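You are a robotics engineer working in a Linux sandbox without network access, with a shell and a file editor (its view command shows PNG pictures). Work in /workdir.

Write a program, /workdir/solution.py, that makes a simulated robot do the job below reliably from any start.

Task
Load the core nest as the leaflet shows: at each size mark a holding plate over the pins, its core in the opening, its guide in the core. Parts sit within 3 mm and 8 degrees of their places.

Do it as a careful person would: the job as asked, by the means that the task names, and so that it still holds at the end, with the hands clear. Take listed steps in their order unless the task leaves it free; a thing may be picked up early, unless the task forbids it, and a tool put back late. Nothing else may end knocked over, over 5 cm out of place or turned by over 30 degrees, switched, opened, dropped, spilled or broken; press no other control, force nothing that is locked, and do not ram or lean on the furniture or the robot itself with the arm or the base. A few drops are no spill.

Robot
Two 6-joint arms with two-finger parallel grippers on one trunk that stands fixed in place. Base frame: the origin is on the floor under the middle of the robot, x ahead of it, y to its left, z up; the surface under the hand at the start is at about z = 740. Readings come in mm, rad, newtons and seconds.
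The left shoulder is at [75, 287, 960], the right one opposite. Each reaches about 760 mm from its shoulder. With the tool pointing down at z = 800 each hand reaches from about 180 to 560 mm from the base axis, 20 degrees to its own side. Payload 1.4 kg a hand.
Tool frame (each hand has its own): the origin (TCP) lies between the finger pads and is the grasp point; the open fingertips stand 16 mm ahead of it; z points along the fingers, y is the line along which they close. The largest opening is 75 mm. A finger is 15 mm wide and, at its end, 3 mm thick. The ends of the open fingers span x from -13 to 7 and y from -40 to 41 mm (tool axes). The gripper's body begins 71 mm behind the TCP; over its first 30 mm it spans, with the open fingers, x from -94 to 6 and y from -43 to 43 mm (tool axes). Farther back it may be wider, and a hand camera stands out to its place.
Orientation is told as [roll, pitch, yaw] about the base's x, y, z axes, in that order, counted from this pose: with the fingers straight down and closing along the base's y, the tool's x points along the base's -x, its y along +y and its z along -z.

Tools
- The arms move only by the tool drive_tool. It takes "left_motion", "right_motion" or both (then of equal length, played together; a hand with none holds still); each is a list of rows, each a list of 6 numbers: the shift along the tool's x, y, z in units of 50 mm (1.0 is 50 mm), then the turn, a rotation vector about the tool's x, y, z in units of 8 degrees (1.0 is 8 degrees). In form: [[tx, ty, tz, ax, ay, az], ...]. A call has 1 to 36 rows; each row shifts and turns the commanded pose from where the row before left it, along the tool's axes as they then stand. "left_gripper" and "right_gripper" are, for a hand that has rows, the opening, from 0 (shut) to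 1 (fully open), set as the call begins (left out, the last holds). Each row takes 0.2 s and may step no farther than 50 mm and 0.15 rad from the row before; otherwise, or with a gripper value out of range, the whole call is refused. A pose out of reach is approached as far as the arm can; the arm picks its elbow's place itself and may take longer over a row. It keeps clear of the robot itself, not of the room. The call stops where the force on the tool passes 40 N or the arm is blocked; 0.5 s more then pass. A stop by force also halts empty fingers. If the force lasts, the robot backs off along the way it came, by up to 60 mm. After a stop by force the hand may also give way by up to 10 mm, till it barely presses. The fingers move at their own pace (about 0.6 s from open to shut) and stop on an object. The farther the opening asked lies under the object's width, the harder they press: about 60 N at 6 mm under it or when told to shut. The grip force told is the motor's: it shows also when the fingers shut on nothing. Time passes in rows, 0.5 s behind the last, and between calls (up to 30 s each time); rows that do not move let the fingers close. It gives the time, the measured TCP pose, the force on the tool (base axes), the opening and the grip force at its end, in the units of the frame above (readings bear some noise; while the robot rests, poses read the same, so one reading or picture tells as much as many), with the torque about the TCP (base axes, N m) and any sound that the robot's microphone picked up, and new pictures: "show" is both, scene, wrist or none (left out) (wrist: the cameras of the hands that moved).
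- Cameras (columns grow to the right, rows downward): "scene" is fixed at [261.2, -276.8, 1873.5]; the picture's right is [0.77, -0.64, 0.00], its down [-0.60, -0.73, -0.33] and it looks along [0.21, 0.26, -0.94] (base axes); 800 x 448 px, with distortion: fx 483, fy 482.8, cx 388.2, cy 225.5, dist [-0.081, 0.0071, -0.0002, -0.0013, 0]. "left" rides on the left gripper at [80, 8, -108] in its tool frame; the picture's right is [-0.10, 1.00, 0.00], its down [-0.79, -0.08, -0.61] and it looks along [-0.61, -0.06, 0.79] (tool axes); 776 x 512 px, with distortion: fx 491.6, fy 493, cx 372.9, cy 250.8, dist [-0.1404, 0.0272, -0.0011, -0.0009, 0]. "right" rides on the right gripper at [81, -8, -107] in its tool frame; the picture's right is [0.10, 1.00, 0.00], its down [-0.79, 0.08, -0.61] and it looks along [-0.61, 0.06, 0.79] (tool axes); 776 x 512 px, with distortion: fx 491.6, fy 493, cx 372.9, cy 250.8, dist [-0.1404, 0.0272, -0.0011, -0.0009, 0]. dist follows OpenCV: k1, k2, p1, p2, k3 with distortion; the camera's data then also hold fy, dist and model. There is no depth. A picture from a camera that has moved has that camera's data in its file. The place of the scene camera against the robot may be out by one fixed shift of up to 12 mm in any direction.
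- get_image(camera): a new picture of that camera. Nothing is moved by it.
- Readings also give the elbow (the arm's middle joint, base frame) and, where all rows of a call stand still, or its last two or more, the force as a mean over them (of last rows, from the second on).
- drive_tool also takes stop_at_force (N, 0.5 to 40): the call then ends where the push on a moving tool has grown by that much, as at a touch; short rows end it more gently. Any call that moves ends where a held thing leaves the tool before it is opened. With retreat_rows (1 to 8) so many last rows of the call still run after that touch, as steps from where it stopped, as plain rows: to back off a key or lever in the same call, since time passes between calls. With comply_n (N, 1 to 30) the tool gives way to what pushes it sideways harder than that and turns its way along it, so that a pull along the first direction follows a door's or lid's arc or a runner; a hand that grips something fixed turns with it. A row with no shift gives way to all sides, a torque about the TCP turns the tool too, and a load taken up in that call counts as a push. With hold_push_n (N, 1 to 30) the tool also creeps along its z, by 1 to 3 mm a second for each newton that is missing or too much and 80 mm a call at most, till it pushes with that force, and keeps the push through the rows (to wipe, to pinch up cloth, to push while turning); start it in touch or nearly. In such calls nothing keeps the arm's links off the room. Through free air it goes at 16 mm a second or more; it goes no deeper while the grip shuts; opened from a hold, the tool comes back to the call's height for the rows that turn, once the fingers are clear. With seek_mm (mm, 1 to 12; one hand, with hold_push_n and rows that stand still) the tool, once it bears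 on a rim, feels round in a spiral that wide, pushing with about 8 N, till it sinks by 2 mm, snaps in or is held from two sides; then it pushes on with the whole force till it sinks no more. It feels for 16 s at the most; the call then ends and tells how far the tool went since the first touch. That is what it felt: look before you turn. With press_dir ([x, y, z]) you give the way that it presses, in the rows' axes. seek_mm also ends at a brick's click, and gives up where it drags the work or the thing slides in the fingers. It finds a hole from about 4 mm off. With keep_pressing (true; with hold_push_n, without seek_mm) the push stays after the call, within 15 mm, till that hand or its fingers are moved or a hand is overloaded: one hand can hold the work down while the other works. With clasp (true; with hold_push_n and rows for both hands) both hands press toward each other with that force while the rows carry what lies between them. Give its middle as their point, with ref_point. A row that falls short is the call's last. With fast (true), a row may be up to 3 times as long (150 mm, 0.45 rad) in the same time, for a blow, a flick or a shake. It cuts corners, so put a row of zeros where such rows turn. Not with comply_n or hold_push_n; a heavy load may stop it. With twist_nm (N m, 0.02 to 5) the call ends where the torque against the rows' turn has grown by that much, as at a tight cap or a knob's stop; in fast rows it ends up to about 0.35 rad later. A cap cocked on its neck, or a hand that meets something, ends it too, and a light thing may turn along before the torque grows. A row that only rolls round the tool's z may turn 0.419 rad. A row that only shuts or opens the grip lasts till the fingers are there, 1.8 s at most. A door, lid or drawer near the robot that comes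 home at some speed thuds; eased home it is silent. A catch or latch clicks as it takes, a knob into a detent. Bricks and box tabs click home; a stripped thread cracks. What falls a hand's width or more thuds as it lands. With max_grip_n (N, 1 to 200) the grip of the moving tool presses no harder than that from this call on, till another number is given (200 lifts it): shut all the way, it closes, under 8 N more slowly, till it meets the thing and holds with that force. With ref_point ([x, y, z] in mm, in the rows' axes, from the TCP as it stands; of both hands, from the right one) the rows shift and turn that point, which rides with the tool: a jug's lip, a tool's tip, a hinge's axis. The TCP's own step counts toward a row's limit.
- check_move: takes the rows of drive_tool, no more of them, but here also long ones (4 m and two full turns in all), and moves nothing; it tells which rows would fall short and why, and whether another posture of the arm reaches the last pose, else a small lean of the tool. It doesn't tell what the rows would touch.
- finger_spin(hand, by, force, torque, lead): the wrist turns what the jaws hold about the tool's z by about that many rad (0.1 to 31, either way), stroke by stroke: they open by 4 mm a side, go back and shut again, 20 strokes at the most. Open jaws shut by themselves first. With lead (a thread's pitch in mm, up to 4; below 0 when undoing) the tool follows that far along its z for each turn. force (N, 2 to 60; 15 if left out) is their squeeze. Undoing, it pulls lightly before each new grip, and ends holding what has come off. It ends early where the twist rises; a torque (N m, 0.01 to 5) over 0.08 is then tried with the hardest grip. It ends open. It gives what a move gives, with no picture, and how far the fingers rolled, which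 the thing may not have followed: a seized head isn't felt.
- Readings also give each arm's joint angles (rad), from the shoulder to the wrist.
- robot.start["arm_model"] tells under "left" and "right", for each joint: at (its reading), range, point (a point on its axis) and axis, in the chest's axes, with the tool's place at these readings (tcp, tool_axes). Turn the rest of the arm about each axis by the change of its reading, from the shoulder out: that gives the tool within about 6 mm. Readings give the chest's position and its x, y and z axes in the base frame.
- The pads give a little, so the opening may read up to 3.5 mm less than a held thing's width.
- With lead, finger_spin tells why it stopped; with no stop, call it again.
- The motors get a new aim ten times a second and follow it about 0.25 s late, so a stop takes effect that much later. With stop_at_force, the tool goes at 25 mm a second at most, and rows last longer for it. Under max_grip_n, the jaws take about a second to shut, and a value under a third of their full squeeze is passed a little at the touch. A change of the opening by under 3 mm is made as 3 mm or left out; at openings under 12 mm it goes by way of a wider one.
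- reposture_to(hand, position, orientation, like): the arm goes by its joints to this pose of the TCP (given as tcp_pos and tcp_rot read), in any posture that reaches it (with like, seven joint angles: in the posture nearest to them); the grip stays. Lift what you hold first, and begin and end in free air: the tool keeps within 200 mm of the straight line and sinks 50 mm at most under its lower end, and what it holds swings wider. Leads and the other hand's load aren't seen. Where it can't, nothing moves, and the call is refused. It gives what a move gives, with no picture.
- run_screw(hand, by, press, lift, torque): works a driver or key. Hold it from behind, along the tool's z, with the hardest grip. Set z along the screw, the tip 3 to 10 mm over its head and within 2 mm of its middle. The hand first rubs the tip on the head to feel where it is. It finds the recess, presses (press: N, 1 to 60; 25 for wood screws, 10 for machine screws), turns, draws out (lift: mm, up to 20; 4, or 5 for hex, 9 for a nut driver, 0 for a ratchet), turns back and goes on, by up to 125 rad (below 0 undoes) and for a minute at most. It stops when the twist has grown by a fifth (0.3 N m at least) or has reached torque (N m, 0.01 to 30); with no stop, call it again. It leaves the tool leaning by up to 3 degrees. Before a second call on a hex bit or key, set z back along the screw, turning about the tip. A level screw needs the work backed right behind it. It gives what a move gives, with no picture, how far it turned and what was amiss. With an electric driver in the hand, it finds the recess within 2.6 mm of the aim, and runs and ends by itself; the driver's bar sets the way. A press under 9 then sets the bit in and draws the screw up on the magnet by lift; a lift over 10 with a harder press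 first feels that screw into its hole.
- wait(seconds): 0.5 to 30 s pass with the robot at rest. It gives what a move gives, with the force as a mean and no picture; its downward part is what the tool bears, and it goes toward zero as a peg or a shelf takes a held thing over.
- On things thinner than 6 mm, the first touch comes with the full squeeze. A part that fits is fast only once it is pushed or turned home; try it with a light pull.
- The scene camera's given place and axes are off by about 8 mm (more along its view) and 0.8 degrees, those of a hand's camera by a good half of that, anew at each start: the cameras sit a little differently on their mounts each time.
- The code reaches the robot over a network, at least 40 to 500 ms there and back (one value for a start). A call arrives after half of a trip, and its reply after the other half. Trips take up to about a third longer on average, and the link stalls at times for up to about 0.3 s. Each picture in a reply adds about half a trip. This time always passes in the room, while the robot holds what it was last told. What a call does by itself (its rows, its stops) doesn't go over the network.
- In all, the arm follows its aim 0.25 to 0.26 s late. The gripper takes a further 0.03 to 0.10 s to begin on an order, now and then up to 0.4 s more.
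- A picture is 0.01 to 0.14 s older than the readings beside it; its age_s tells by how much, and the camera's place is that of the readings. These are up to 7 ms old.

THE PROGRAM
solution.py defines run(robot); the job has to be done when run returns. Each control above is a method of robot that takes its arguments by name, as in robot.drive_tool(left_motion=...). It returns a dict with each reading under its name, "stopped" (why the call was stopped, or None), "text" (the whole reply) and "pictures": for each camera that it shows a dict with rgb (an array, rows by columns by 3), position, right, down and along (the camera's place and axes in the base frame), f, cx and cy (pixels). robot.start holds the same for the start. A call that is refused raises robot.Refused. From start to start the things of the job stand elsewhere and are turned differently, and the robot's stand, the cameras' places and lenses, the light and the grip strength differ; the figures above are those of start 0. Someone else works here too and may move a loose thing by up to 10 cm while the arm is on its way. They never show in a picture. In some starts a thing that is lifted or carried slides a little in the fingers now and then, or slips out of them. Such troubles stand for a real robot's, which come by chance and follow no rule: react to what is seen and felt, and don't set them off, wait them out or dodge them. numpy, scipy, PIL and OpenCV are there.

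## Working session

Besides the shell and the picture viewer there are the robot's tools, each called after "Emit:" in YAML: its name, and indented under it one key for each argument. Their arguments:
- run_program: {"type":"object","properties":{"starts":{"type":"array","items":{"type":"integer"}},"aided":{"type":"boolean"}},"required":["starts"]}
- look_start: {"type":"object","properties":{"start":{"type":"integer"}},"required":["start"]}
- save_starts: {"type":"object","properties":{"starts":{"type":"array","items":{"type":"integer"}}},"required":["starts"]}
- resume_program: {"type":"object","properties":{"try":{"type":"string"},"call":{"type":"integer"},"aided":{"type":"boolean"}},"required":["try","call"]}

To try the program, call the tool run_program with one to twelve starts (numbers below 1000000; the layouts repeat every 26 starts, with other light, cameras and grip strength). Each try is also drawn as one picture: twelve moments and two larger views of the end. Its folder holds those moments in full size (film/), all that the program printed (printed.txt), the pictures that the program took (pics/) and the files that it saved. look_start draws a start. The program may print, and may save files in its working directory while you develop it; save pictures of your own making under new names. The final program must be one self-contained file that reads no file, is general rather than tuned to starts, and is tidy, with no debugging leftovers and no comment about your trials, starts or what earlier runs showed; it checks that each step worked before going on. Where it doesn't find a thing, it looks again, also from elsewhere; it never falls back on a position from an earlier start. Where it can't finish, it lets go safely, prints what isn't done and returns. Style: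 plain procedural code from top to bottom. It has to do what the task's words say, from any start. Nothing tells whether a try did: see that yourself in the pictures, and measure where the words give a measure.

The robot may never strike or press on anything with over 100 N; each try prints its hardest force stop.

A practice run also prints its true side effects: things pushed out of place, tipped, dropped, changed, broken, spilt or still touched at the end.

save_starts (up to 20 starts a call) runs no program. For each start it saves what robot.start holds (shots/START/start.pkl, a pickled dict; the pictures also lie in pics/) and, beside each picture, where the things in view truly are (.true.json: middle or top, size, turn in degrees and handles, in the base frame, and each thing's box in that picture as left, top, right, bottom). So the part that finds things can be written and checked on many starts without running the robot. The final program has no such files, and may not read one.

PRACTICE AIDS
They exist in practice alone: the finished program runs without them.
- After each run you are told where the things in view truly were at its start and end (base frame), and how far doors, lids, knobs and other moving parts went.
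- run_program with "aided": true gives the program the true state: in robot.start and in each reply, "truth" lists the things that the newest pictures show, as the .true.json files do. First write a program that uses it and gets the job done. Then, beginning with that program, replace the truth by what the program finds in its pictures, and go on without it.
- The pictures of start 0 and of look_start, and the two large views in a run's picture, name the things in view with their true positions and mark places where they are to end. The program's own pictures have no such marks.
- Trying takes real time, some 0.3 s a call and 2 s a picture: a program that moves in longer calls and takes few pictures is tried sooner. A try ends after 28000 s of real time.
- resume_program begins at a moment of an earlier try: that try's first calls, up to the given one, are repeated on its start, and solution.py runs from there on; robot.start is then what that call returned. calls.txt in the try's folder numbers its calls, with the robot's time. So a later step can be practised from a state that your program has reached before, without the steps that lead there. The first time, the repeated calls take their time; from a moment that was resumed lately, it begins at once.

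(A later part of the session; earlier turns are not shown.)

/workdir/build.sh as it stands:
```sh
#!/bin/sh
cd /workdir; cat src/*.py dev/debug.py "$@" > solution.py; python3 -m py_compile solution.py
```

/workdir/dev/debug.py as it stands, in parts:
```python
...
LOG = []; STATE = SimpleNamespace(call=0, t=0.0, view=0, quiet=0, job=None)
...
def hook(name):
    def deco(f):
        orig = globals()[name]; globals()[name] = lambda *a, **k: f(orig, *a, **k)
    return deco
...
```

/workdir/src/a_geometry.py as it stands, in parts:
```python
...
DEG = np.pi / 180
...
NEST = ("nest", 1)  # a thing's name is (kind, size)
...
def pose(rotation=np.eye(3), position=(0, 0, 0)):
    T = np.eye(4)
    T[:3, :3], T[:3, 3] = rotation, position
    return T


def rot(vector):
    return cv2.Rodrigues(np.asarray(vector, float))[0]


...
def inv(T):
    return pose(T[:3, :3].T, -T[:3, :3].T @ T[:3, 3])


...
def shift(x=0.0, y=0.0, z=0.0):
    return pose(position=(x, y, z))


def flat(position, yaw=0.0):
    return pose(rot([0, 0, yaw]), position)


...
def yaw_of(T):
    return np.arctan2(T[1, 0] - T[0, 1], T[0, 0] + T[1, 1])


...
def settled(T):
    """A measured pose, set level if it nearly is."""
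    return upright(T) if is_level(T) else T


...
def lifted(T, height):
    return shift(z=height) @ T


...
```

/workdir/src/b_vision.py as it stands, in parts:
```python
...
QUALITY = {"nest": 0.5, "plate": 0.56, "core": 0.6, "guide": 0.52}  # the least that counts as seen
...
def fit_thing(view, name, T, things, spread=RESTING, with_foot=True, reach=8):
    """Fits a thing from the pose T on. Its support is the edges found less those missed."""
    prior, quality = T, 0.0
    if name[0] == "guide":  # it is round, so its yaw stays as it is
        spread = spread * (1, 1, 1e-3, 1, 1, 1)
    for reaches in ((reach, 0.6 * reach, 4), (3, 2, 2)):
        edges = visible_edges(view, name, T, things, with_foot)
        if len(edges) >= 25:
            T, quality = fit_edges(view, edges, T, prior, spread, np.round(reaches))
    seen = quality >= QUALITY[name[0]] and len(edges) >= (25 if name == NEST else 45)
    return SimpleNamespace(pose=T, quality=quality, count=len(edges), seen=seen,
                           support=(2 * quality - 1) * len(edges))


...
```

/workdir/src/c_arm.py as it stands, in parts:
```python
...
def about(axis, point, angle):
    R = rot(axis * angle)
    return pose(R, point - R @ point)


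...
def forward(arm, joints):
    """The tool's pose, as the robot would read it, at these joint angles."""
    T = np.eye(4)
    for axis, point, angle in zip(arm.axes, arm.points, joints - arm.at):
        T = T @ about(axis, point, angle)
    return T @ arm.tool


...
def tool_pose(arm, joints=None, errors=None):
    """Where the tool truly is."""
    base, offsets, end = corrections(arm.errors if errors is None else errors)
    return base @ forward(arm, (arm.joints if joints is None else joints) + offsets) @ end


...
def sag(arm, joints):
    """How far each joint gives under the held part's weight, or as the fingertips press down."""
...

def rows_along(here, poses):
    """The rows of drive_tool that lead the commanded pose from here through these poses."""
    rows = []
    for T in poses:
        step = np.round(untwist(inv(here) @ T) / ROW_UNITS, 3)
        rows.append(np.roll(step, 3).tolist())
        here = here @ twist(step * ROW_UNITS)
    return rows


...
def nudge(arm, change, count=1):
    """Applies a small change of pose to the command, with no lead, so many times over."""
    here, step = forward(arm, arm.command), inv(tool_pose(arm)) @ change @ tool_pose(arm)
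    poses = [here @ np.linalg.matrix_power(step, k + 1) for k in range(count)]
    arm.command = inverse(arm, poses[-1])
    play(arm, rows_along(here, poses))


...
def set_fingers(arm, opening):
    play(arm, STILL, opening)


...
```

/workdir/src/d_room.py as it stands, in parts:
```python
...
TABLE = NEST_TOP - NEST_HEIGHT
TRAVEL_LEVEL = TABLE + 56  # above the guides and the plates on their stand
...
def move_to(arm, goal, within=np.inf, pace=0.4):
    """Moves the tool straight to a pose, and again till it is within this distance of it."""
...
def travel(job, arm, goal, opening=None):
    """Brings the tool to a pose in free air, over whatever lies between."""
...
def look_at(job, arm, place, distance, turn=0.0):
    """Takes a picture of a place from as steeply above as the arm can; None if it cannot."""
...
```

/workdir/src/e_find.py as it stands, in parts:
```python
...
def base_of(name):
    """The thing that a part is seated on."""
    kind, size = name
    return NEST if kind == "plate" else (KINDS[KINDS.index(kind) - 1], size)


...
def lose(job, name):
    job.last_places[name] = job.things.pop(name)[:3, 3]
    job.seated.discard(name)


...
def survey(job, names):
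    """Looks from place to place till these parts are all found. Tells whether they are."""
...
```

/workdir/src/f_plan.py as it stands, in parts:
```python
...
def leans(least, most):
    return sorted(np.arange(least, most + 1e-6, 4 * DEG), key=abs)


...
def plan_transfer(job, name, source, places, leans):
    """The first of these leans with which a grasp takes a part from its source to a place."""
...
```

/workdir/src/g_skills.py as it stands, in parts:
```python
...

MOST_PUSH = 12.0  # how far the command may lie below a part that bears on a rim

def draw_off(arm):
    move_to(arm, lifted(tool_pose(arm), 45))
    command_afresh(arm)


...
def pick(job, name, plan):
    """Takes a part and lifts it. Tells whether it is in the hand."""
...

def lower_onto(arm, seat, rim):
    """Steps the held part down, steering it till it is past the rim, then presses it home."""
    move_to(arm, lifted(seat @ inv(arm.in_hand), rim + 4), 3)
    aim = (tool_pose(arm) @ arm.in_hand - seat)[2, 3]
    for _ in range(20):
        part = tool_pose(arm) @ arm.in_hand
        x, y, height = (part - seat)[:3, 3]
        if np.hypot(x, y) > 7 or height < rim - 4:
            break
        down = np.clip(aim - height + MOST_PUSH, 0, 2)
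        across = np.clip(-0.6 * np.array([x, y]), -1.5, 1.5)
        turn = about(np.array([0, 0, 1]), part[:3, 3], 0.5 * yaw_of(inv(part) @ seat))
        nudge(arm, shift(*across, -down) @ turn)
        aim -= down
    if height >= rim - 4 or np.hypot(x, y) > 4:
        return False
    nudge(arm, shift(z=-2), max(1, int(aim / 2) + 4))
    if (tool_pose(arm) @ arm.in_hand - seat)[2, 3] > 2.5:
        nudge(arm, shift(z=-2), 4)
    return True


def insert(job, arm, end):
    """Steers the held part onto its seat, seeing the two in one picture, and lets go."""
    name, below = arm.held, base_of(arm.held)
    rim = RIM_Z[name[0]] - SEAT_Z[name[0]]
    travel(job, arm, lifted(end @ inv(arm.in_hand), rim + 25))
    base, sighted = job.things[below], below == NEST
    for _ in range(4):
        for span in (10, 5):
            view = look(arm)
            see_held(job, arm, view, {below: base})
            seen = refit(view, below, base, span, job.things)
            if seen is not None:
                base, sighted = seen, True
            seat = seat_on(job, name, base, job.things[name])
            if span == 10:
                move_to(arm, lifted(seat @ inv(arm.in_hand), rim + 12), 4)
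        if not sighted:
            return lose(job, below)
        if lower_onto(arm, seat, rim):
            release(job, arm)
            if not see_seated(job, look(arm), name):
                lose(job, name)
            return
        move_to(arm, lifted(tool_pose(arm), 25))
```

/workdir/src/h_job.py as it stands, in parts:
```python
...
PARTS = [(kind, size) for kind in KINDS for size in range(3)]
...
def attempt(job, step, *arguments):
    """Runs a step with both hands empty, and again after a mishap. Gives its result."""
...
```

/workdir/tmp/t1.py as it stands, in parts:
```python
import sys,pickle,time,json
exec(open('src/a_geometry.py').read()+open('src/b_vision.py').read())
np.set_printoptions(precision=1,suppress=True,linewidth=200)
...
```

```bash
cd /workdir && python3 - <<'EOF'
def sub(path, old, new):
    s=open(path).read(); assert s.count(old)==1,(path,old,s.count(old)); open(path,'w').write(s.replace(old,new))
G='src/g_skills.py'
s=open(G).read(); i=s.index('def lower_onto('); j=s.index('def insert(')
s=s[:i]+'''def lower_onto(arm, seat, rim):
    """Steps the held part down, steering it till it is past the rim, then presses it home."""
    move_to(arm, lifted(seat @ inv(arm.in_hand), rim + 5))
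    for _ in range(20):
        part = tool_pose(arm) @ arm.in_hand
        offset, height = (part - seat)[:2, 3], (part - seat)[2, 3]
        aside = np.linalg.norm(offset)
        if aside > 7 or height < rim - 5:
            break
        down = np.clip((FIRM_PUSH if aside < 1.5 else LIGHT_PUSH) - push_of(arm), -2, 2.5)
        turn = about(np.array([0, 0, 1]), part[:3, 3], 0.5 * yaw_of(inv(part) @ seat))
        nudge(arm, shift(*np.clip(-0.6 * offset, -1.5, 1.5), -down) @ turn)
    if height >= rim - 5 or aside > 4:
        return False
    for push in (LIGHT_PUSH, FIRM_PUSH):
        height = (tool_pose(arm) @ arm.in_hand - seat)[2, 3]
        steps = int((height + push - push_of(arm)) / 2)
        if height > 2 and steps > 0:
            nudge(arm, shift(z=-2), steps)
    return True


'''+s[j:]
s=s.replace("MOST_PUSH = 12.0  # how far the command may lie below a part that bears on a rim","LIGHT_PUSH, FIRM_PUSH = 15.0, 26.0  # how far the command lies below a part that bears on something")
open(G,'w').write(s)
sub('src/c_arm.py','''def rows_along(''','''def push_of(arm):
    """How far the command lies below the tool, beyond what the load accounts for."""
    return (forward(arm, arm.joints) - forward(arm, arm.command - sag(arm, arm.joints)))[2, 3]


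def rows_along(''')
sub('src/b_vision.py',"    seen = quality >= QUALITY[name[0]] and len(edges) >= (25 if name == NEST else 45)\n","    seen = quality >= QUALITY[name[0]] and quality * len(edges) >= (18 if name == NEST else 26)\n")
EOF
cat > dev/x8.py <<'EOF'
# deliberate drops, for pictures of fallen parts
@hook('load')
def _(orig, job):
    if getattr(STATE, 'done', False): return
    STATE.done = True
    rng = np.random.default_rng(int(job.arms[0].robot.start['pictures']['left']['rgb'].sum()))
    def drop(job, name):
        for _ in range(3):
            if name not in job.things: survey(job, [name])
            src = settled(job.things[name]); nest = job.things[NEST]
            plan = None
            for _ in range(12):
                if rng.random() < 0.75 or name[0] == 'plate': T = nest @ flat((rng.uniform(-210, 210), rng.uniform(-105 if name[0] == 'plate' else -80, 25), 0), rng.uniform(0, 6.3))
                else: T = nest @ flat((rng.uniform(-250, 300), rng.uniform(-200, -100), 0), rng.uniform(0, 6.3))
                T[2, 3] = TRAVEL_LEVEL + (50 if name[0] != 'plate' else 20)
                if name[0] == 'guide': T = T @ pose(rot([rng.uniform(0, 0.5), 0, 0]))
                plan = plan_transfer(job, name, src, [(0, T)], leans(0, 36 * DEG))
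                if plan: break
            if plan is None: return
            if not pick(job, name, plan): continue
            arm = plan.arm
            travel(job, arm, plan.end @ inv(arm.in_hand))
            job.things[name], arm.held = tool_pose(arm) @ arm.in_hand, None
            set_fingers(arm, arm.opening + 8); lose(job, name); draw_off(arm)
            x, y = job.last_places[name][:2]; place = np.array([x, y, TABLE]); found = None
            for distance, turn in ((290, 0), (330, 60), (330, -60)):
                view = look_at(job, job.arms[int(y < 0)], place, distance, turn * DEG)
                if view: LOG.append(('fallen', view.id, name, place, dict(job.things), set(job.seated), job.arms[int(y < 0)].errors))
            return
    for name in PARTS:
        if base_of(name) in job.seated and rng.random() < {'plate': 0.6, 'core': 0.5, 'guide': 0.0}[name[0]]:
            for _ in range(6):
                attempt(job, advance, name)
                if name in job.seated: break
        else: attempt(job, drop, name)
EOF
./build.sh dev/x8.py
```

```text
(no output)
```

Emit:
run_program:
  starts: [26,27,28,29,30,31,33,36,39,40,43,46]
  aided: true

```text
start 26: the program ran to its end; ended at 544 s after 270 calls; force stops 0; side effects: none; picture: runs/020_start26/film.png
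truly, at the start (base frame, mm): small bore holding plate middle [464.0, 283.0, 773.0], turned -78.0 degrees; small square core middle [518.0, -347.0, 753.0], turned 23.0 degrees; small bore guide middle [510.0, -468.0, 762.0], turned -125.0 degrees; medium bore holding plate middle [531.0, 443.0, 773.0], turned -110.0 degrees; medium square core middle [598.0, -288.0, 753.0], turned 8.0 degrees; medium bore guide middle [398.0, -262.0, 762.0], turned -110.0 degrees; large bore holding plate middle [586.0, 316.0, 773.0], turned -74.0 degrees; large square core middle [794.0, -316.0, 753.0], turned 25.0 degrees; large bore guide middle [392.0, -339.0, 762.0], turned -56.0 degrees; coil keeper middle [505.0, -665.0, 749.0], turned -90.0 degrees; blue coil middle [505.0, -765.0, 750.0], turned 16.0 degrees
truly, at the end (base frame, mm): small bore holding plate middle [502.0, 100.0, 787.0], turned -90.0 degrees; small square core middle [502.0, 100.0, 795.0], turned 180.0 degrees; small bore guide middle [518.0, -139.0, 796.0], turned -25.0 degrees; medium bore holding plate middle [375.0, 135.0, 745.0], turned 149.0 degrees; medium square core middle [396.0, 65.0, 759.0], turned 89.0 degrees; medium bore guide middle [496.0, -46.0, 804.0], turned -72.0 degrees; large bore holding plate middle [502.0, -150.0, 787.0], turned -90.0 degrees; large square core middle [794.0, -316.0, 753.0], turned 25.0 degrees; large bore guide middle [412.0, 139.0, 772.0], turned -146.0 degrees; coil keeper middle [505.0, -665.0, 749.0], turned -90.0 degrees; blue coil middle [505.0, -765.0, 750.0], turned 16.0 degrees; red coil middle [605.0, -670.0, 750.0], turned 16.0 degrees
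Not done: the medium plate is not seated.
Not done: the medium core is not seated.
Not done: the large core is not seated.
Not done: the small guide is not seated.
Not done: the medium guide is not seated.
Not done: the large guide is not seated.
[270] END cpu 20

start 27: the program ran to its end; ended at 1062 s after 402 calls; force stops 0; side effects: none; picture: runs/020_start27/film.png
truly, at the start (base frame, mm): small bore holding plate middle [464.0, 283.0, 773.0], turned -78.0 degrees; small square core middle [625.0, -494.0, 753.0], turned 84.0 degrees; small bore guide middle [432.0, -507.0, 762.0], turned -20.0 degrees; medium bore holding plate middle [492.0, 413.0, 773.0], turned -96.0 degrees; medium square core middle [541.0, -340.0, 753.0], turned -96.0 degrees; medium bore guide middle [369.0, -181.0, 762.0], turned -45.0 degrees; large bore holding plate middle [578.0, 336.0, 773.0], turned -42.0 degrees; large square core middle [693.0, -328.0, 753.0], turned 44.0 degrees; large bore guide middle [395.0, -253.0, 762.0], turned 139.0 degrees
truly, at the end (base frame, mm): small bore holding plate middle [502.0, 99.0, 787.0], turned -90.0 degrees; small square core middle [673.0, -104.0, 761.0], turned -169.0 degrees; small bore guide middle [644.0, -434.0, 762.0], turned 153.0 degrees; medium bore holding plate middle [376.0, -2.0, 745.0], turned -65.0 degrees; medium square core middle [403.0, -78.0, 765.0], turned 145.0 degrees; medium bore guide middle [304.0, 166.0, 757.0], turned 84.0 degrees; large bore holding plate middle [325.0, -24.0, 753.0], turned -90.0 degrees; large square core middle [693.0, -328.0, 753.0], turned 44.0 degrees; large bore guide middle [434.0, -380.0, 759.0], turned 50.0 degrees; coil keeper middle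 [505.0, -665.0, 749.0], turned -90.0 degrees; blue coil middle [505.0, -765.0, 750.0], turned 16.0 degrees
[104] NOT SEEN ('plate', 2) 10 q 0.18/154
[143] SURVEY MISSED [('plate', 2)]
[181] SURVEY MISSED [('plate', 2)]
[219] SURVEY MISSED [('plate', 2)]
[257] SURVEY MISSED [('plate', 2)]
[295] SURVEY MISSED [('plate', 2)]
Not done: the medium plate is not seated.
Not done: the large plate is not seated.
Not done: the small core is not seated.
Not done: the medium core is not seated.
Not done: the large core is not seated.
Not done: the small guide is not seated.
Not done: the medium guide is not seated.
Not done: the large guide is not seated.
[402] END cpu 100

start 28: the program ran to its end; ended at 574 s after 326 calls; force stops 0; side effects: none; picture: runs/020_start28/film.png
truly, at the start (base frame, mm): small bore holding plate middle [464.0, 233.0, 773.0], turned -78.0 degrees; small square core middle [554.0, -562.0, 753.0], turned 66.0 degrees; small bore guide middle [327.0, -427.0, 762.0], turned 15.0 degrees; medium bore holding plate middle [464.0, 367.0, 773.0], turned -110.0 degrees; medium square core middle [584.0, -340.0, 753.0], turned -68.0 degrees; medium bore guide middle [454.0, -346.0, 762.0], turned -162.0 degrees; large bore holding plate middle [571.0, 310.0, 773.0], turned -67.0 degrees; large square core middle [596.0, -445.0, 753.0], turned 102.0 degrees; large bore guide middle [455.0, -444.0, 762.0], turned -123.0 degrees; coil keeper middle [505.0, -715.0, 749.0], turned -90.0 degrees
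truly, at the end (base frame, mm): small bore holding plate middle [502.0, 50.0, 787.0], turned -90.0 degrees; small square core middle [296.0, 68.0, 761.0], turned 99.0 degrees; small bore guide middle [327.0, -427.0, 762.0], turned 15.0 degrees; medium bore holding plate middle [502.0, -75.0, 787.0], turned 90.0 degrees; medium square core middle [331.0, -276.0, 753.0], turned -90.0 degrees; medium bore guide middle [454.0, -346.0, 762.0], turned -162.0 degrees; large bore holding plate middle [506.0, -6.0, 797.0], turned -138.0 degrees; large square core middle [596.0, -445.0, 753.0], turned 102.0 degrees; large bore guide middle [455.0, -444.0, 762.0], turned -123.0 degrees
l ['heard: thud']
[193] NOT LOWERED 20 q 0.73/117 q 0.62/99 base [-0.9 -1.1  2.3] end [ 1.4  0.5 18.5] F [1.8, 1.3, 2.9]
[218] NOT LOWERED 20 q 0.72/117 q 0.63/103 base [-1.9  0.1  1.4] end [ 1.   0.6 19.7] F [2.6, 0.9, 5.2]
[243] NOT LOWERED 20 q 0.73/117 q 0.63/101 base [-1.1 -2.1  1.5] end [ 1.   0.6 18.7] F [2.5, 1.9, 5.4]
[268] NOT LOWERED 20 q 0.73/117 q 0.60/107 base [-1.8 -0.2  1.6] end [ 0.9  0.7 20.2] F [4.4, 0.5, 4.9]
[285] NOTE drive_tool ['stopped in row 7 (right hand): the held thing left the tool; the commanded pose is now the measured one']
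[285] ! mishap right ('core', 1) 6.2 stopped in row 7 (right hand): the held thing left the tool; the commanded pose is now the measured
[298] NOTE drive_tool ['stopped in row 7 (right hand): the held thing left the tool; the commanded pose is now the measured one']
[298] ! mishap right ('core', 1) 0.0 stopped in row 7 (right hand): the held thing left the tool; the commanded pose is now the measured
Traceback (most recent call last):
  File "solution.py", line 1544, in _
    try: orig(Spy(robot))
         ~~~~^^^^^^^^^^^^
  File "solution.py", line 1421, in run
    load(job)
    ~~~~^^^^^
  File "solution.py", line 1459, in <lambda>
    orig = globals()[name]; globals()[name] = lambda *a, **k: f(orig, *a, **k)
                                                              ~^^^^^^^^^^^^^^^
  File "solution.py", line 1580, in _
    attempt(job, advance, name)
    ~~~~~~~^^^^^^^^^^^^^^^^^^^^
  File "solution.py", line 1371, in attempt
    return step(job, *arguments)
  File "solution.py", line 1383, in advance
    plan = choose_transfer(job, name, 36 * DEG)
  File "solution.py", line 1459, in <lambda>
    orig = globals()[name]; globals()[name] = lambda *a, **k: f(orig, *a, **k)
                                                              ~^^^^^^^^^^^^^^^
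  File "solution.py", line 1505, in _
    t = time.process_time(); p = orig(job, name, most); say('PLAN', name, p and (p.arm.hand, round(p.lean / DEG), p.seating, p.end[:2, 3]), '%.1fs' % (time.process_time() - t)); return p
                                 ~~~~^^^^^^^^^^^^^^^^^
  File "solution.py", line 1170, in choose_transfer
    source, seat = settled(job.things[name]), [(0, seat_of(job, name))]
                                                   ~~~~~~~^^^^^^^^^^^
  File "solution.py", line 981, in seat_of
    return job.things[base_of(name)] @ shift(along, 0, SEAT_Z[kind])
           ~~~~~~~~~~^^^^^^^^^^^^^^^
KeyError: ('plate', 1)
[326] END cpu 20

start 29: the program ran to its end; ended at 399 s after 192 calls; force stops 0; side effects: none; picture: runs/020_start29/film.png
truly, at the start (base frame, mm): small bore holding plate middle [464.0, 283.0, 773.0], turned -78.0 degrees; small square core middle [624.0, -467.0, 753.0], turned -140.0 degrees; small bore guide middle [499.0, -491.0, 762.0], turned -46.0 degrees; medium bore holding plate middle [495.0, 426.0, 773.0], turned -129.0 degrees; medium square core middle [563.0, -306.0, 753.0], turned -157.0 degrees; medium bore guide middle [411.0, -314.0, 762.0], turned -117.0 degrees; large bore holding plate middle [583.0, 372.0, 773.0], turned -66.0 degrees; large square core middle [684.0, -389.0, 753.0], turned -8.0 degrees; large bore guide middle [545.0, -417.0, 762.0], turned 61.0 degrees; coil keeper middle [505.0, -665.0, 749.0], turned -90.0 degrees; blue coil middle [505.0, -765.0, 750.0], turned 16.0 degrees
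truly, at the end (base frame, mm): small bore holding plate middle [502.0, 99.0, 787.0], turned -90.0 degrees; small square core middle [408.0, -276.0, 753.0], turned 79.0 degrees; small bore guide middle [499.0, -491.0, 762.0], turned -46.0 degrees; medium bore holding plate middle [502.0, -25.0, 787.0], turned -90.0 degrees; medium square core middle [363.0, -126.0, 753.0], turned -150.0 degrees; medium bore guide middle [407.0, -347.0, 762.0], turned -107.0 degrees; large bore holding plate middle [465.0, -10.0, 797.0], turned -82.0 degrees; large square core middle [684.0, -389.0, 753.0], turned -8.0 degrees; large bore guide middle [545.0, -417.0, 762.0], turned 61.0 degrees; leaflet middle [781.0, -35.0, 873.0], turned -109.0 degrees
[121] NOTE drive_tool ['stopped in row 10 (left hand): the held thing left the tool; the commanded pose is now the measured one']
[121] ! mishap left ('plate', 2) 0.0 stopped in row 10 (left hand): the held thing left the tool; the commanded pose is now the measured
Traceback (most recent call last):
  File "solution.py", line 1544, in _
    try: orig(Spy(robot))
         ~~~~^^^^^^^^^^^^
  File "solution.py", line 1421, in run
    load(job)
    ~~~~^^^^^
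  File "solution.py", line 1459, in <lambda>
    orig = globals()[name]; globals()[name] = lambda *a, **k: f(orig, *a, **k)
                                                              ~^^^^^^^^^^^^^^^
  File "solution.py", line 1580, in _
    attempt(job, advance, name)
    ~~~~~~~^^^^^^^^^^^^^^^^^^^^
  File "solution.py", line 1371, in attempt
    return step(job, *arguments)
  File "solution.py", line 1383, in advance
    plan = choose_transfer(job, name, 36 * DEG)
  File "solution.py", line 1459, in <lambda>
    orig = globals()[name]; globals()[name] = lambda *a, **k: f(orig, *a, **k)
                                                              ~^^^^^^^^^^^^^^^
  File "solution.py", line 1505, in _
    t = time.process_time(); p = orig(job, name, most); say('PLAN', name, p and (p.arm.hand, round(p.lean / DEG), p.seating, p.end[:2, 3]), '%.1fs' % (time.process_time() - t)); return p
                                 ~~~~^^^^^^^^^^^^^^^^^
  File "solution.py", line 1170, in choose_transfer
    source, seat = settled(job.things[name]), [(0, seat_of(job, name))]
                                                   ~~~~~~~^^^^^^^^^^^
  File "solution.py", line 981, in seat_of
    return job.things[base_of(name)] @ shift(along, 0, SEAT_Z[kind])
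           ~~~~~~~~~~^^^^^^^^^^^^^^^
KeyError: ('plate', 1)
[192] END cpu 20

start 30: the program ran to its end; ended at 1119 s after 422 calls; force stops 0; side effects: none; picture: runs/020_start30/film.png
truly, at the start (base frame, mm): small bore holding plate middle [464.0, 283.0, 773.0], turned -78.0 degrees; small square core middle [457.0, -515.0, 753.0], turned -63.0 degrees; small bore guide middle [463.0, -441.0, 762.0], turned -138.0 degrees; medium bore holding plate middle [469.0, 435.0, 773.0], turned -104.0 degrees; medium square core middle [578.0, -291.0, 753.0], turned -116.0 degrees; medium bore guide middle [393.0, -273.0, 762.0], turned -115.0 degrees; large bore holding plate middle [587.0, 355.0, 773.0], turned -47.0 degrees; large square core middle [608.0, -416.0, 753.0], turned -60.0 degrees; large bore guide middle [475.0, -342.0, 762.0], turned -53.0 degrees; coil keeper middle [505.0, -665.0, 749.0], turned -90.0 degrees; blue coil middle [505.0, -765.0, 750.0], turned 16.0 degrees
truly, at the end (base frame, mm): small bore holding plate middle [379.0, -22.0, 745.0], turned 172.0 degrees; small square core middle [526.0, -188.0, 802.0], turned 8.0 degrees; small bore guide middle [489.0, -17.0, 797.0], turned -63.0 degrees; medium bore holding plate middle [502.0, -25.0, 787.0], turned -90.0 degrees; medium square core middle [559.0, -362.0, 753.0], turned -159.0 degrees; medium bore guide middle [390.0, -36.0, 763.0], turned -89.0 degrees; large bore holding plate middle [319.0, -23.0, 752.0], turned -99.0 degrees; large square core middle [336.0, -93.0, 765.0], turned -65.0 degrees; large bore guide middle [545.0, -316.0, 759.0], turned -7.0 degrees; coil keeper middle [505.0, -665.0, 749.0], turned -90.0 degrees
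[107] NOT SEEN ('plate', 2) 10 q 0.24/126
[146] SURVEY MISSED [('plate', 2)]
[184] SURVEY MISSED [('plate', 2)]
[222] SURVEY MISSED [('plate', 2)]
[260] SURVEY MISSED [('plate', 2)]
[298] SURVEY MISSED [('plate', 2)]
[321] NOT SEEN ('core', 1) 14 q 0.03/117
[321] PICK FAILED 64.0
Not done: the small plate is not seated.
Not done: the large plate is not seated.
Not done: the small core is not seated.
Not done: the medium core is not seated.
Not done: the large core is not seated.
Not done: the small guide is not seated.
Not done: the medium guide is not seated.
Not done: the large guide is not seated.
[422] END cpu 104

start 31: the program ran to its end; ended at 556 s after 221 calls; force stops 0; side effects: none; picture: runs/020_start31/film.png
truly, at the start (base frame, mm): small bore holding plate middle [464.0, 283.0, 773.0], turned -78.0 degrees; small square core middle [417.0, -545.0, 753.0], turned 69.0 degrees; small bore guide middle [530.0, -315.0, 762.0], turned -97.0 degrees; medium bore holding plate middle [502.0, 434.0, 773.0], turned -131.0 degrees; medium square core middle [643.0, -312.0, 753.0], turned 39.0 degrees; medium bore guide middle [301.0, -183.0, 762.0], turned -60.0 degrees; large bore holding plate middle [571.0, 337.0, 773.0], turned -68.0 degrees; large square core middle [553.0, -430.0, 753.0], turned -97.0 degrees; large bore guide middle [436.0, -318.0, 762.0], turned 39.0 degrees; coil keeper middle [505.0, -665.0, 749.0], turned -90.0 degrees; blue coil middle [505.0, -765.0, 750.0], turned 16.0 degrees
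truly, at the end (base frame, mm): small bore holding plate middle [452.0, -132.0, 787.0], turned -45.0 degrees; small square core middle [472.0, 2.0, 805.0], turned 156.0 degrees; small bore guide middle [511.0, -24.0, 796.0], turned -17.0 degrees; medium bore holding plate middle [502.0, -26.0, 787.0], turned 90.0 degrees; medium square core middle [643.0, -312.0, 753.0], turned 39.0 degrees; medium bore guide middle [370.0, -27.0, 757.0], turned -147.0 degrees; large bore holding plate middle [452.0, 90.0, 787.0], turned -92.0 degrees; large square core middle [512.0, -185.0, 801.0], turned -79.0 degrees; large bore guide middle [412.0, -63.0, 759.0], turned 101.0 degrees; coil keeper middle [505.0, -665.0, 749.0], turned -90.0 degrees; blue coil middle [505.0, -765.0, 750.0], turned 16.0 degrees; red coil middle [605.0, -670.0, 750.0], turned 16.0 degrees; yellow coil middle [595.0, -750.0, 750.0], turned 39.0 degrees
[189] NOTE drive_tool ['heard: thud']
Not done: the small plate is not seated.
Not done: the large plate is not seated.
Not done: the small core is not seated.
Not done: the medium core is not seated.
Not done: the large core is not seated.
Not done: the small guide is not seated.
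Not done: the medium guide is not seated.
Not done: the large guide is not seated.
[221] END cpu 17

start 33: the program ran to its end; ended at 532 s after 263 calls; force stops 0; side effects: none; picture: runs/020_start33/film.png
truly, at the start (base frame, mm): small bore holding plate middle [464.0, 233.0, 773.0], turned -78.0 degrees; small square core middle [579.0, -503.0, 753.0], turned -126.0 degrees; small bore guide middle [404.0, -485.0, 762.0], turned 3.0 degrees; medium bore holding plate middle [490.0, 371.0, 773.0], turned -114.0 degrees; medium square core middle [482.0, -373.0, 753.0], turned 48.0 degrees; medium bore guide middle [374.0, -214.0, 762.0], turned -88.0 degrees; large bore holding plate middle [579.0, 278.0, 773.0], turned -59.0 degrees; large square core middle [631.0, -362.0, 753.0], turned 138.0 degrees; large bore guide middle [298.0, -335.0, 762.0], turned -15.0 degrees; coil keeper middle [505.0, -715.0, 749.0], turned -90.0 degrees
truly, at the end (base frame, mm): small bore holding plate middle [502.0, 49.0, 787.0], turned -90.0 degrees; small square core middle [364.0, -11.0, 759.0], turned -49.0 degrees; small bore guide middle [447.0, -115.0, 804.0], turned -17.0 degrees; medium bore holding plate middle [502.0, -75.0, 787.0], turned -90.0 degrees; medium square core middle [502.0, -75.0, 795.0], turned 0.0 degrees; medium bore guide middle [470.0, -230.0, 804.0], turned 73.0 degrees; large bore holding plate middle [372.0, 2.0, 745.0], turned -107.0 degrees; large square core middle [390.0, -74.0, 759.0], turned -130.0 degrees; large bore guide middle [423.0, -32.0, 760.0], turned 24.0 degrees; coil keeper middle [505.0, -715.0, 749.0], turned -90.0 degrees; blue coil middle [505.0, -815.0, 750.0], turned 16.0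 degrees; red coil middle [605.0, -720.0, 750.0], turned 16.0 degrees
[149] NOTE drive_tool ['heard: thud']
Not done: the large plate is not seated.
Not done: the small core is not seated.
Not done: the large core is not seated.
Not done: the small guide is not seated.
Not done: the medium guide is not seated.
Not done: the large guide is not seated.
[263] END cpu 19

start 36: the program ran to its end; ended at 564 s after 269 calls; force stops 0; side effects: nl guide medium on the floor; picture: runs/020_start36/film.png
truly, at the start (base frame, mm): small bore holding plate middle [431.0, 342.0, 773.0], turned -92.0 degrees; small square core middle [442.0, -341.0, 753.0], turned -1.0 degrees; small bore guide middle [333.0, -417.0, 762.0], turned -25.0 degrees; medium bore holding plate middle [461.0, 524.0, 773.0], turned -124.0 degrees; medium square core middle [564.0, -240.0, 753.0], turned -130.0 degrees; medium bore guide middle [456.0, -226.0, 762.0], turned 172.0 degrees; large bore holding plate middle [606.0, 471.0, 773.0], turned -58.0 degrees; large square core middle [665.0, -256.0, 753.0], turned 171.0 degrees; large bore guide middle [339.0, -246.0, 762.0], turned 162.0 degrees; coil keeper middle [505.0, -565.0, 749.0], turned -90.0 degrees; blue coil middle [505.0, -665.0, 750.0], turned 16.0 degrees; red coil middle [605.0, -570.0, 750.0], turned 16.0 degrees; red coil middle [490.0, -750.0, 750.0], turned -30.0 degrees
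truly, at the end (base frame, mm): small bore holding plate middle [502.0, 200.0, 787.0], turned -90.0 degrees; small square core middle [503.0, 200.0, 795.0], turned 0.0 degrees; small bore guide middle [345.0, -178.0, 754.0], turned 20.0 degrees; medium bore holding plate middle [502.0, 74.0, 787.0], turned 90.0 degrees; medium square core middle [383.0, 12.0, 761.0], turned -22.0 degrees; large bore holding plate middle [381.0, 24.0, 745.0], turned -83.0 degrees; large square core middle [421.0, -196.0, 753.0], turned 169.0 degrees; large bore guide middle [596.0, 15.0, 759.0], turned -143.0 degrees; coil keeper middle [505.0, -565.0, 749.0], turned -90.0 degrees; blue coil middle [505.0, -665.0, 750.0], turned 16.0 degrees; red coil middle [605.0, -570.0, 750.0], turned 16.0 degrees
[215] NOTE drive_tool ['heard: thud']
[225] NOT SEEN ('guide', 1) 14 q 0.10/96
[225] PICK FAILED 30.1
[239] NOTE drive_tool ['heard: thud']
Not done: the large plate is not seated.
Not done: the medium core is not seated.
Not done: the large core is not seated.
Not done: the small guide is not seated.
Not done: the medium guide is not seated.
Not done: the large guide is not seated.
[269] END cpu 18

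start 39: the program ran to its end; ended at 1021 s after 427 calls; force stops 0; side effects: none; picture: runs/020_start39/film.png
truly, at the start (base frame, mm): small bore holding plate middle [464.0, 333.0, 773.0], turned -78.0 degrees; small square core middle [536.0, -427.0, 753.0], turned 76.0 degrees; small bore guide middle [461.0, -348.0, 762.0], turned -175.0 degrees; medium bore holding plate middle [497.0, 475.0, 773.0], turned -101.0 degrees; medium square core middle [541.0, -240.0, 753.0], turned -93.0 degrees; medium bore guide middle [421.0, -242.0, 762.0], turned -126.0 degrees; large bore holding plate middle [569.0, 381.0, 773.0], turned -64.0 degrees; large square core middle [642.0, -257.0, 753.0], turned 130.0 degrees; large bore guide middle [337.0, -201.0, 762.0], turned 104.0 degrees; coil keeper middle [505.0, -615.0, 749.0], turned -90.0 degrees; blue coil middle [505.0, -715.0, 750.0], turned 16.0 degrees; red coil middle [605.0, -620.0, 750.0], turned 16.0 degrees
truly, at the end (base frame, mm): small bore holding plate middle [397.0, 110.0, 766.0], turned -121.0 degrees; small square core middle [311.0, -113.0, 770.0], turned 30.0 degrees; small bore guide middle [408.0, -270.0, 754.0], turned -92.0 degrees; medium bore holding plate middle [385.0, -120.0, 750.0], turned 112.0 degrees; medium square core middle [473.0, -291.0, 753.0], turned 86.0 degrees; medium bore guide middle [530.0, -87.0, 799.0], turned -46.0 degrees; large bore holding plate middle [331.0, -78.0, 753.0], turned -151.0 degrees; large square core middle [463.0, -88.0, 795.0], turned 81.0 degrees; large bore guide middle [726.0, -380.0, 757.0], turned -11.0 degrees; coil keeper middle [505.0, -615.0, 749.0], turned -90.0 degrees; blue coil middle [505.0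, -715.0, 750.0], turned 16.0 degrees; red coil middle [605.0, -620.0, 750.0], turned 16.0 degrees
[109] NOT SEEN ('plate', 2) 10 q 0.28/129
[148] SURVEY MISSED [('plate', 2)]
[186] SURVEY MISSED [('plate', 2)]
[224] SURVEY MISSED [('plate', 2)]
[262] SURVEY MISSED [('plate', 2)]
[300] SURVEY MISSED [('plate', 2)]
[362] NOT SEEN ('guide', 0) 14 q 0.04/108
[362] PICK FAILED 30.0
[385] NOT SEEN ('guide', 1) 14 q 0.08/105
[385] PICK FAILED 30.0
Not done: the small plate is not seated.
Not done: the medium plate is not seated.
Not done: the large plate is not seated.
Not done: the small core is not seated.
Not done: the medium core is not seated.
Not done: the large core is not seated.
Not done: the small guide is not seated.
Not done: the medium guide is not seated.
Not done: the large guide is not seated.
[427] END cpu 103

start 40: the program ran to its end; ended at 676 s after 253 calls; force stops 0; side effects: none; picture: runs/020_start40/film.png
truly, at the start (base frame, mm): small bore holding plate middle [481.0, 283.0, 773.0], turned -78.0 degrees; small square core middle [535.0, -479.0, 753.0], turned 111.0 degrees; small bore guide middle [558.0, -372.0, 762.0], turned -102.0 degrees; medium bore holding plate middle [484.0, 425.0, 773.0], turned -109.0 degrees; medium square core middle [573.0, -292.0, 753.0], turned -94.0 degrees; medium bore guide middle [424.0, -355.0, 762.0], turned 39.0 degrees; large bore holding plate middle [574.0, 351.0, 773.0], turned -63.0 degrees; large square core middle [630.0, -374.0, 753.0], turned 172.0 degrees; large bore guide middle [270.0, -404.0, 762.0], turned -11.0 degrees; coil keeper middle [505.0, -665.0, 749.0], turned -90.0 degrees; blue coil middle [505.0, -765.0, 750.0], turned 16.0 degrees
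truly, at the end (base frame, mm): small bore holding plate middle [482.0, -59.0, 798.0], turned -157.0 degrees; small bore guide middle [469.0, -137.0, 804.0], turned -30.0 degrees; medium bore holding plate middle [471.0, -146.0, 800.0], turned 153.0 degrees; medium square core middle [456.0, 55.0, 795.0], turned -13.0 degrees; medium bore guide middle [340.0, -121.0, 757.0], turned 176.0 degrees; large bore holding plate middle [382.0, -6.0, 745.0], turned -172.0 degrees; large square core middle [438.0, -70.0, 805.0], turned -162.0 degrees; coil keeper middle [505.0, -665.0, 749.0], turned -90.0 degrees; blue coil middle [505.0, -765.0, 750.0], turned 16.0 degrees; red coil middle [605.0, -670.0, 750.0], turned 16.0 degrees; yellow coil middle [595.0, -750.0, 750.0], turned 39.0 degrees
[146] NOTE drive_tool ['stopped in row 8 (right hand): the held thing left the tool; the commanded pose is now the measured one']
[146] ! mishap right ('core', 1) 0.0 stopped in row 8 (right hand): the held thing left the tool; the commanded pose is now the measured
[221] NOTE drive_tool ['heard: thud']
Not done: the small plate is not seated.
Not done: the medium plate is not seated.
Not done: the large plate is not seated.
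Not done: the small core is not seated.
Not done: the medium core is not seated.
Not done: the large core is not seated.
Not done: the small guide is not seated.
Not done: the medium guide is not seated.
Not done: the large guide is not seated.
[253] END cpu 18

start 43: the program ran to its end; ended at 1043 s after 473 calls; force stops 0; side effects: none; picture: runs/020_start43/film.png
truly, at the start (base frame, mm): small bore holding plate middle [464.0, 283.0, 773.0], turned -78.0 degrees; small square core middle [498.0, -449.0, 753.0], turned 108.0 degrees; small bore guide middle [281.0, -469.0, 762.0], turned 62.0 degrees; medium bore holding plate middle [477.0, 431.0, 773.0], turned -100.0 degrees; medium square core middle [554.0, -303.0, 753.0], turned 108.0 degrees; medium bore guide middle [345.0, -203.0, 762.0], turned -154.0 degrees; large bore holding plate middle [580.0, 325.0, 773.0], turned -76.0 degrees; large square core middle [633.0, -362.0, 753.0], turned 2.0 degrees; large bore guide middle [566.0, -380.0, 762.0], turned -82.0 degrees; coil keeper middle [505.0, -665.0, 749.0], turned -90.0 degrees
truly, at the end (base frame, mm): small bore holding plate middle [461.0, 63.0, 787.0], turned -7.0 degrees; small square core middle [493.0, -257.0, 765.0], turned 83.0 degrees; small bore guide middle [592.0, -272.0, 754.0], turned 140.0 degrees; medium bore holding plate middle [502.0, -25.0, 793.0], turned -90.0 degrees; medium square core middle [444.0, -153.0, 795.0], turned -99.0 degrees; medium bore guide middle [642.0, -24.0, 757.0], turned -32.0 degrees; large bore holding plate middle [522.0, -5.0, 803.0], turned -115.0 degrees; large square core middle [349.0, -33.0, 753.0], turned 42.0 degrees; large bore guide middle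 [472.0, -114.0, 801.0], turned -87.0 degrees; coil keeper middle [505.0, -665.0, 749.0], turned -90.0 degrees; blue coil middle [505.0, -765.0, 750.0], turned 16.0 degrees; red coil middle [605.0, -670.0, 750.0], turned 16.0 degrees
[127] NOT LOWERED 20 q 0.79/123 q 0.69/52 base [ 0.4 -0.9  1.9] end [-0.4 -0.2 18.1] F [2.2, 1.7, 4.6]
[152] NOT LOWERED 20 q 0.79/121 q 0.78/49 base [-0.4  1.9  4. ] end [ 0.4 -0.8 14.8] F [4.1, 0.6, 2.7]
[172] NOT SEATED ('plate', 1) [-1.9  0.6  2.5] tilt 4.6 q 0.78/142 q 0.57/87
[210] SURVEY MISSED [('plate', 1)]
[248] SURVEY MISSED [('plate', 1)]
[286] SURVEY MISSED [('plate', 1)]
[324] SURVEY MISSED [('plate', 1)]
[327] NOT SEEN ('plate', 2) 14 q 0.04/125
[327] PICK FAILED 37.1
[402] NOTE drive_tool ['heard: thud']
Not done: the small plate is not seated.
Not done: the medium plate is not seated.
Not done: the large plate is not seated.
Not done: the small core is not seated.
Not done: the medium core is not seated.
Not done: the large core is not seated.
Not done: the small guide is not seated.
Not done: the medium guide is not seated.
Not done: the large guide is not seated.
[473] END cpu 86

start 46: the program ran to its end; ended at 646 s after 229 calls; force stops 0; side effects: nl guide small on the floor; picture: runs/020_start46/film.png
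truly, at the start (base frame, mm): small bore holding plate middle [464.0, 283.0, 773.0], turned -78.0 degrees; small square core middle [532.0, -460.0, 753.0], turned 145.0 degrees; small bore guide middle [399.0, -428.0, 762.0], turned -127.0 degrees; medium bore holding plate middle [504.0, 420.0, 773.0], turned -111.0 degrees; medium square core middle [542.0, -271.0, 753.0], turned 103.0 degrees; medium bore guide middle [455.0, -287.0, 762.0], turned 130.0 degrees; large bore holding plate middle [582.0, 351.0, 773.0], turned -69.0 degrees; large square core middle [576.0, -368.0, 753.0], turned 32.0 degrees; large bore guide middle [332.0, -219.0, 762.0], turned 53.0 degrees
truly, at the end (base frame, mm): small bore holding plate middle [409.0, 35.0, 769.0], turned -32.0 degrees; small square core middle [340.0, -45.0, 753.0], turned -51.0 degrees; medium bore holding plate middle [489.0, -127.0, 787.0], turned -167.0 degrees; medium square core middle [408.0, -226.0, 765.0], turned 93.0 degrees; medium bore guide middle [502.0, 93.0, 799.0], turned 157.0 degrees; large bore holding plate middle [513.0, -56.0, 794.0], turned -92.0 degrees; large square core middle [372.0, -111.0, 753.0], turned -5.0 degrees; large bore guide middle [260.0, 75.0, 759.0], turned -105.0 degrees; coil keeper middle [505.0, -665.0, 749.0], turned -90.0 degrees; blue coil middle [505.0, -765.0, 750.0], turned 16.0 degrees; red coil middle [605.0, -670.0, 750.0], turned 16.0 degrees; yellow coil middle [595.0, -750.0, 750.0], turned 39.0 degrees
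[119] NOTE drive_tool ['heard: thud']
[177] NOTE drive_tool ['heard: thud']
[220] NOTE drive_tool ['heard: thud']
Not done: the small plate is not seated.
Not done: the medium plate is not seated.
Not done: the large plate is not seated.
Not done: the small core is not seated.
Not done: the medium core is not seated.
Not done: the large core is not seated.
Not done: the small guide is not seated.
Not done: the medium guide is not seated.
Not done: the large guide is not seated.
[229] END cpu 17
```

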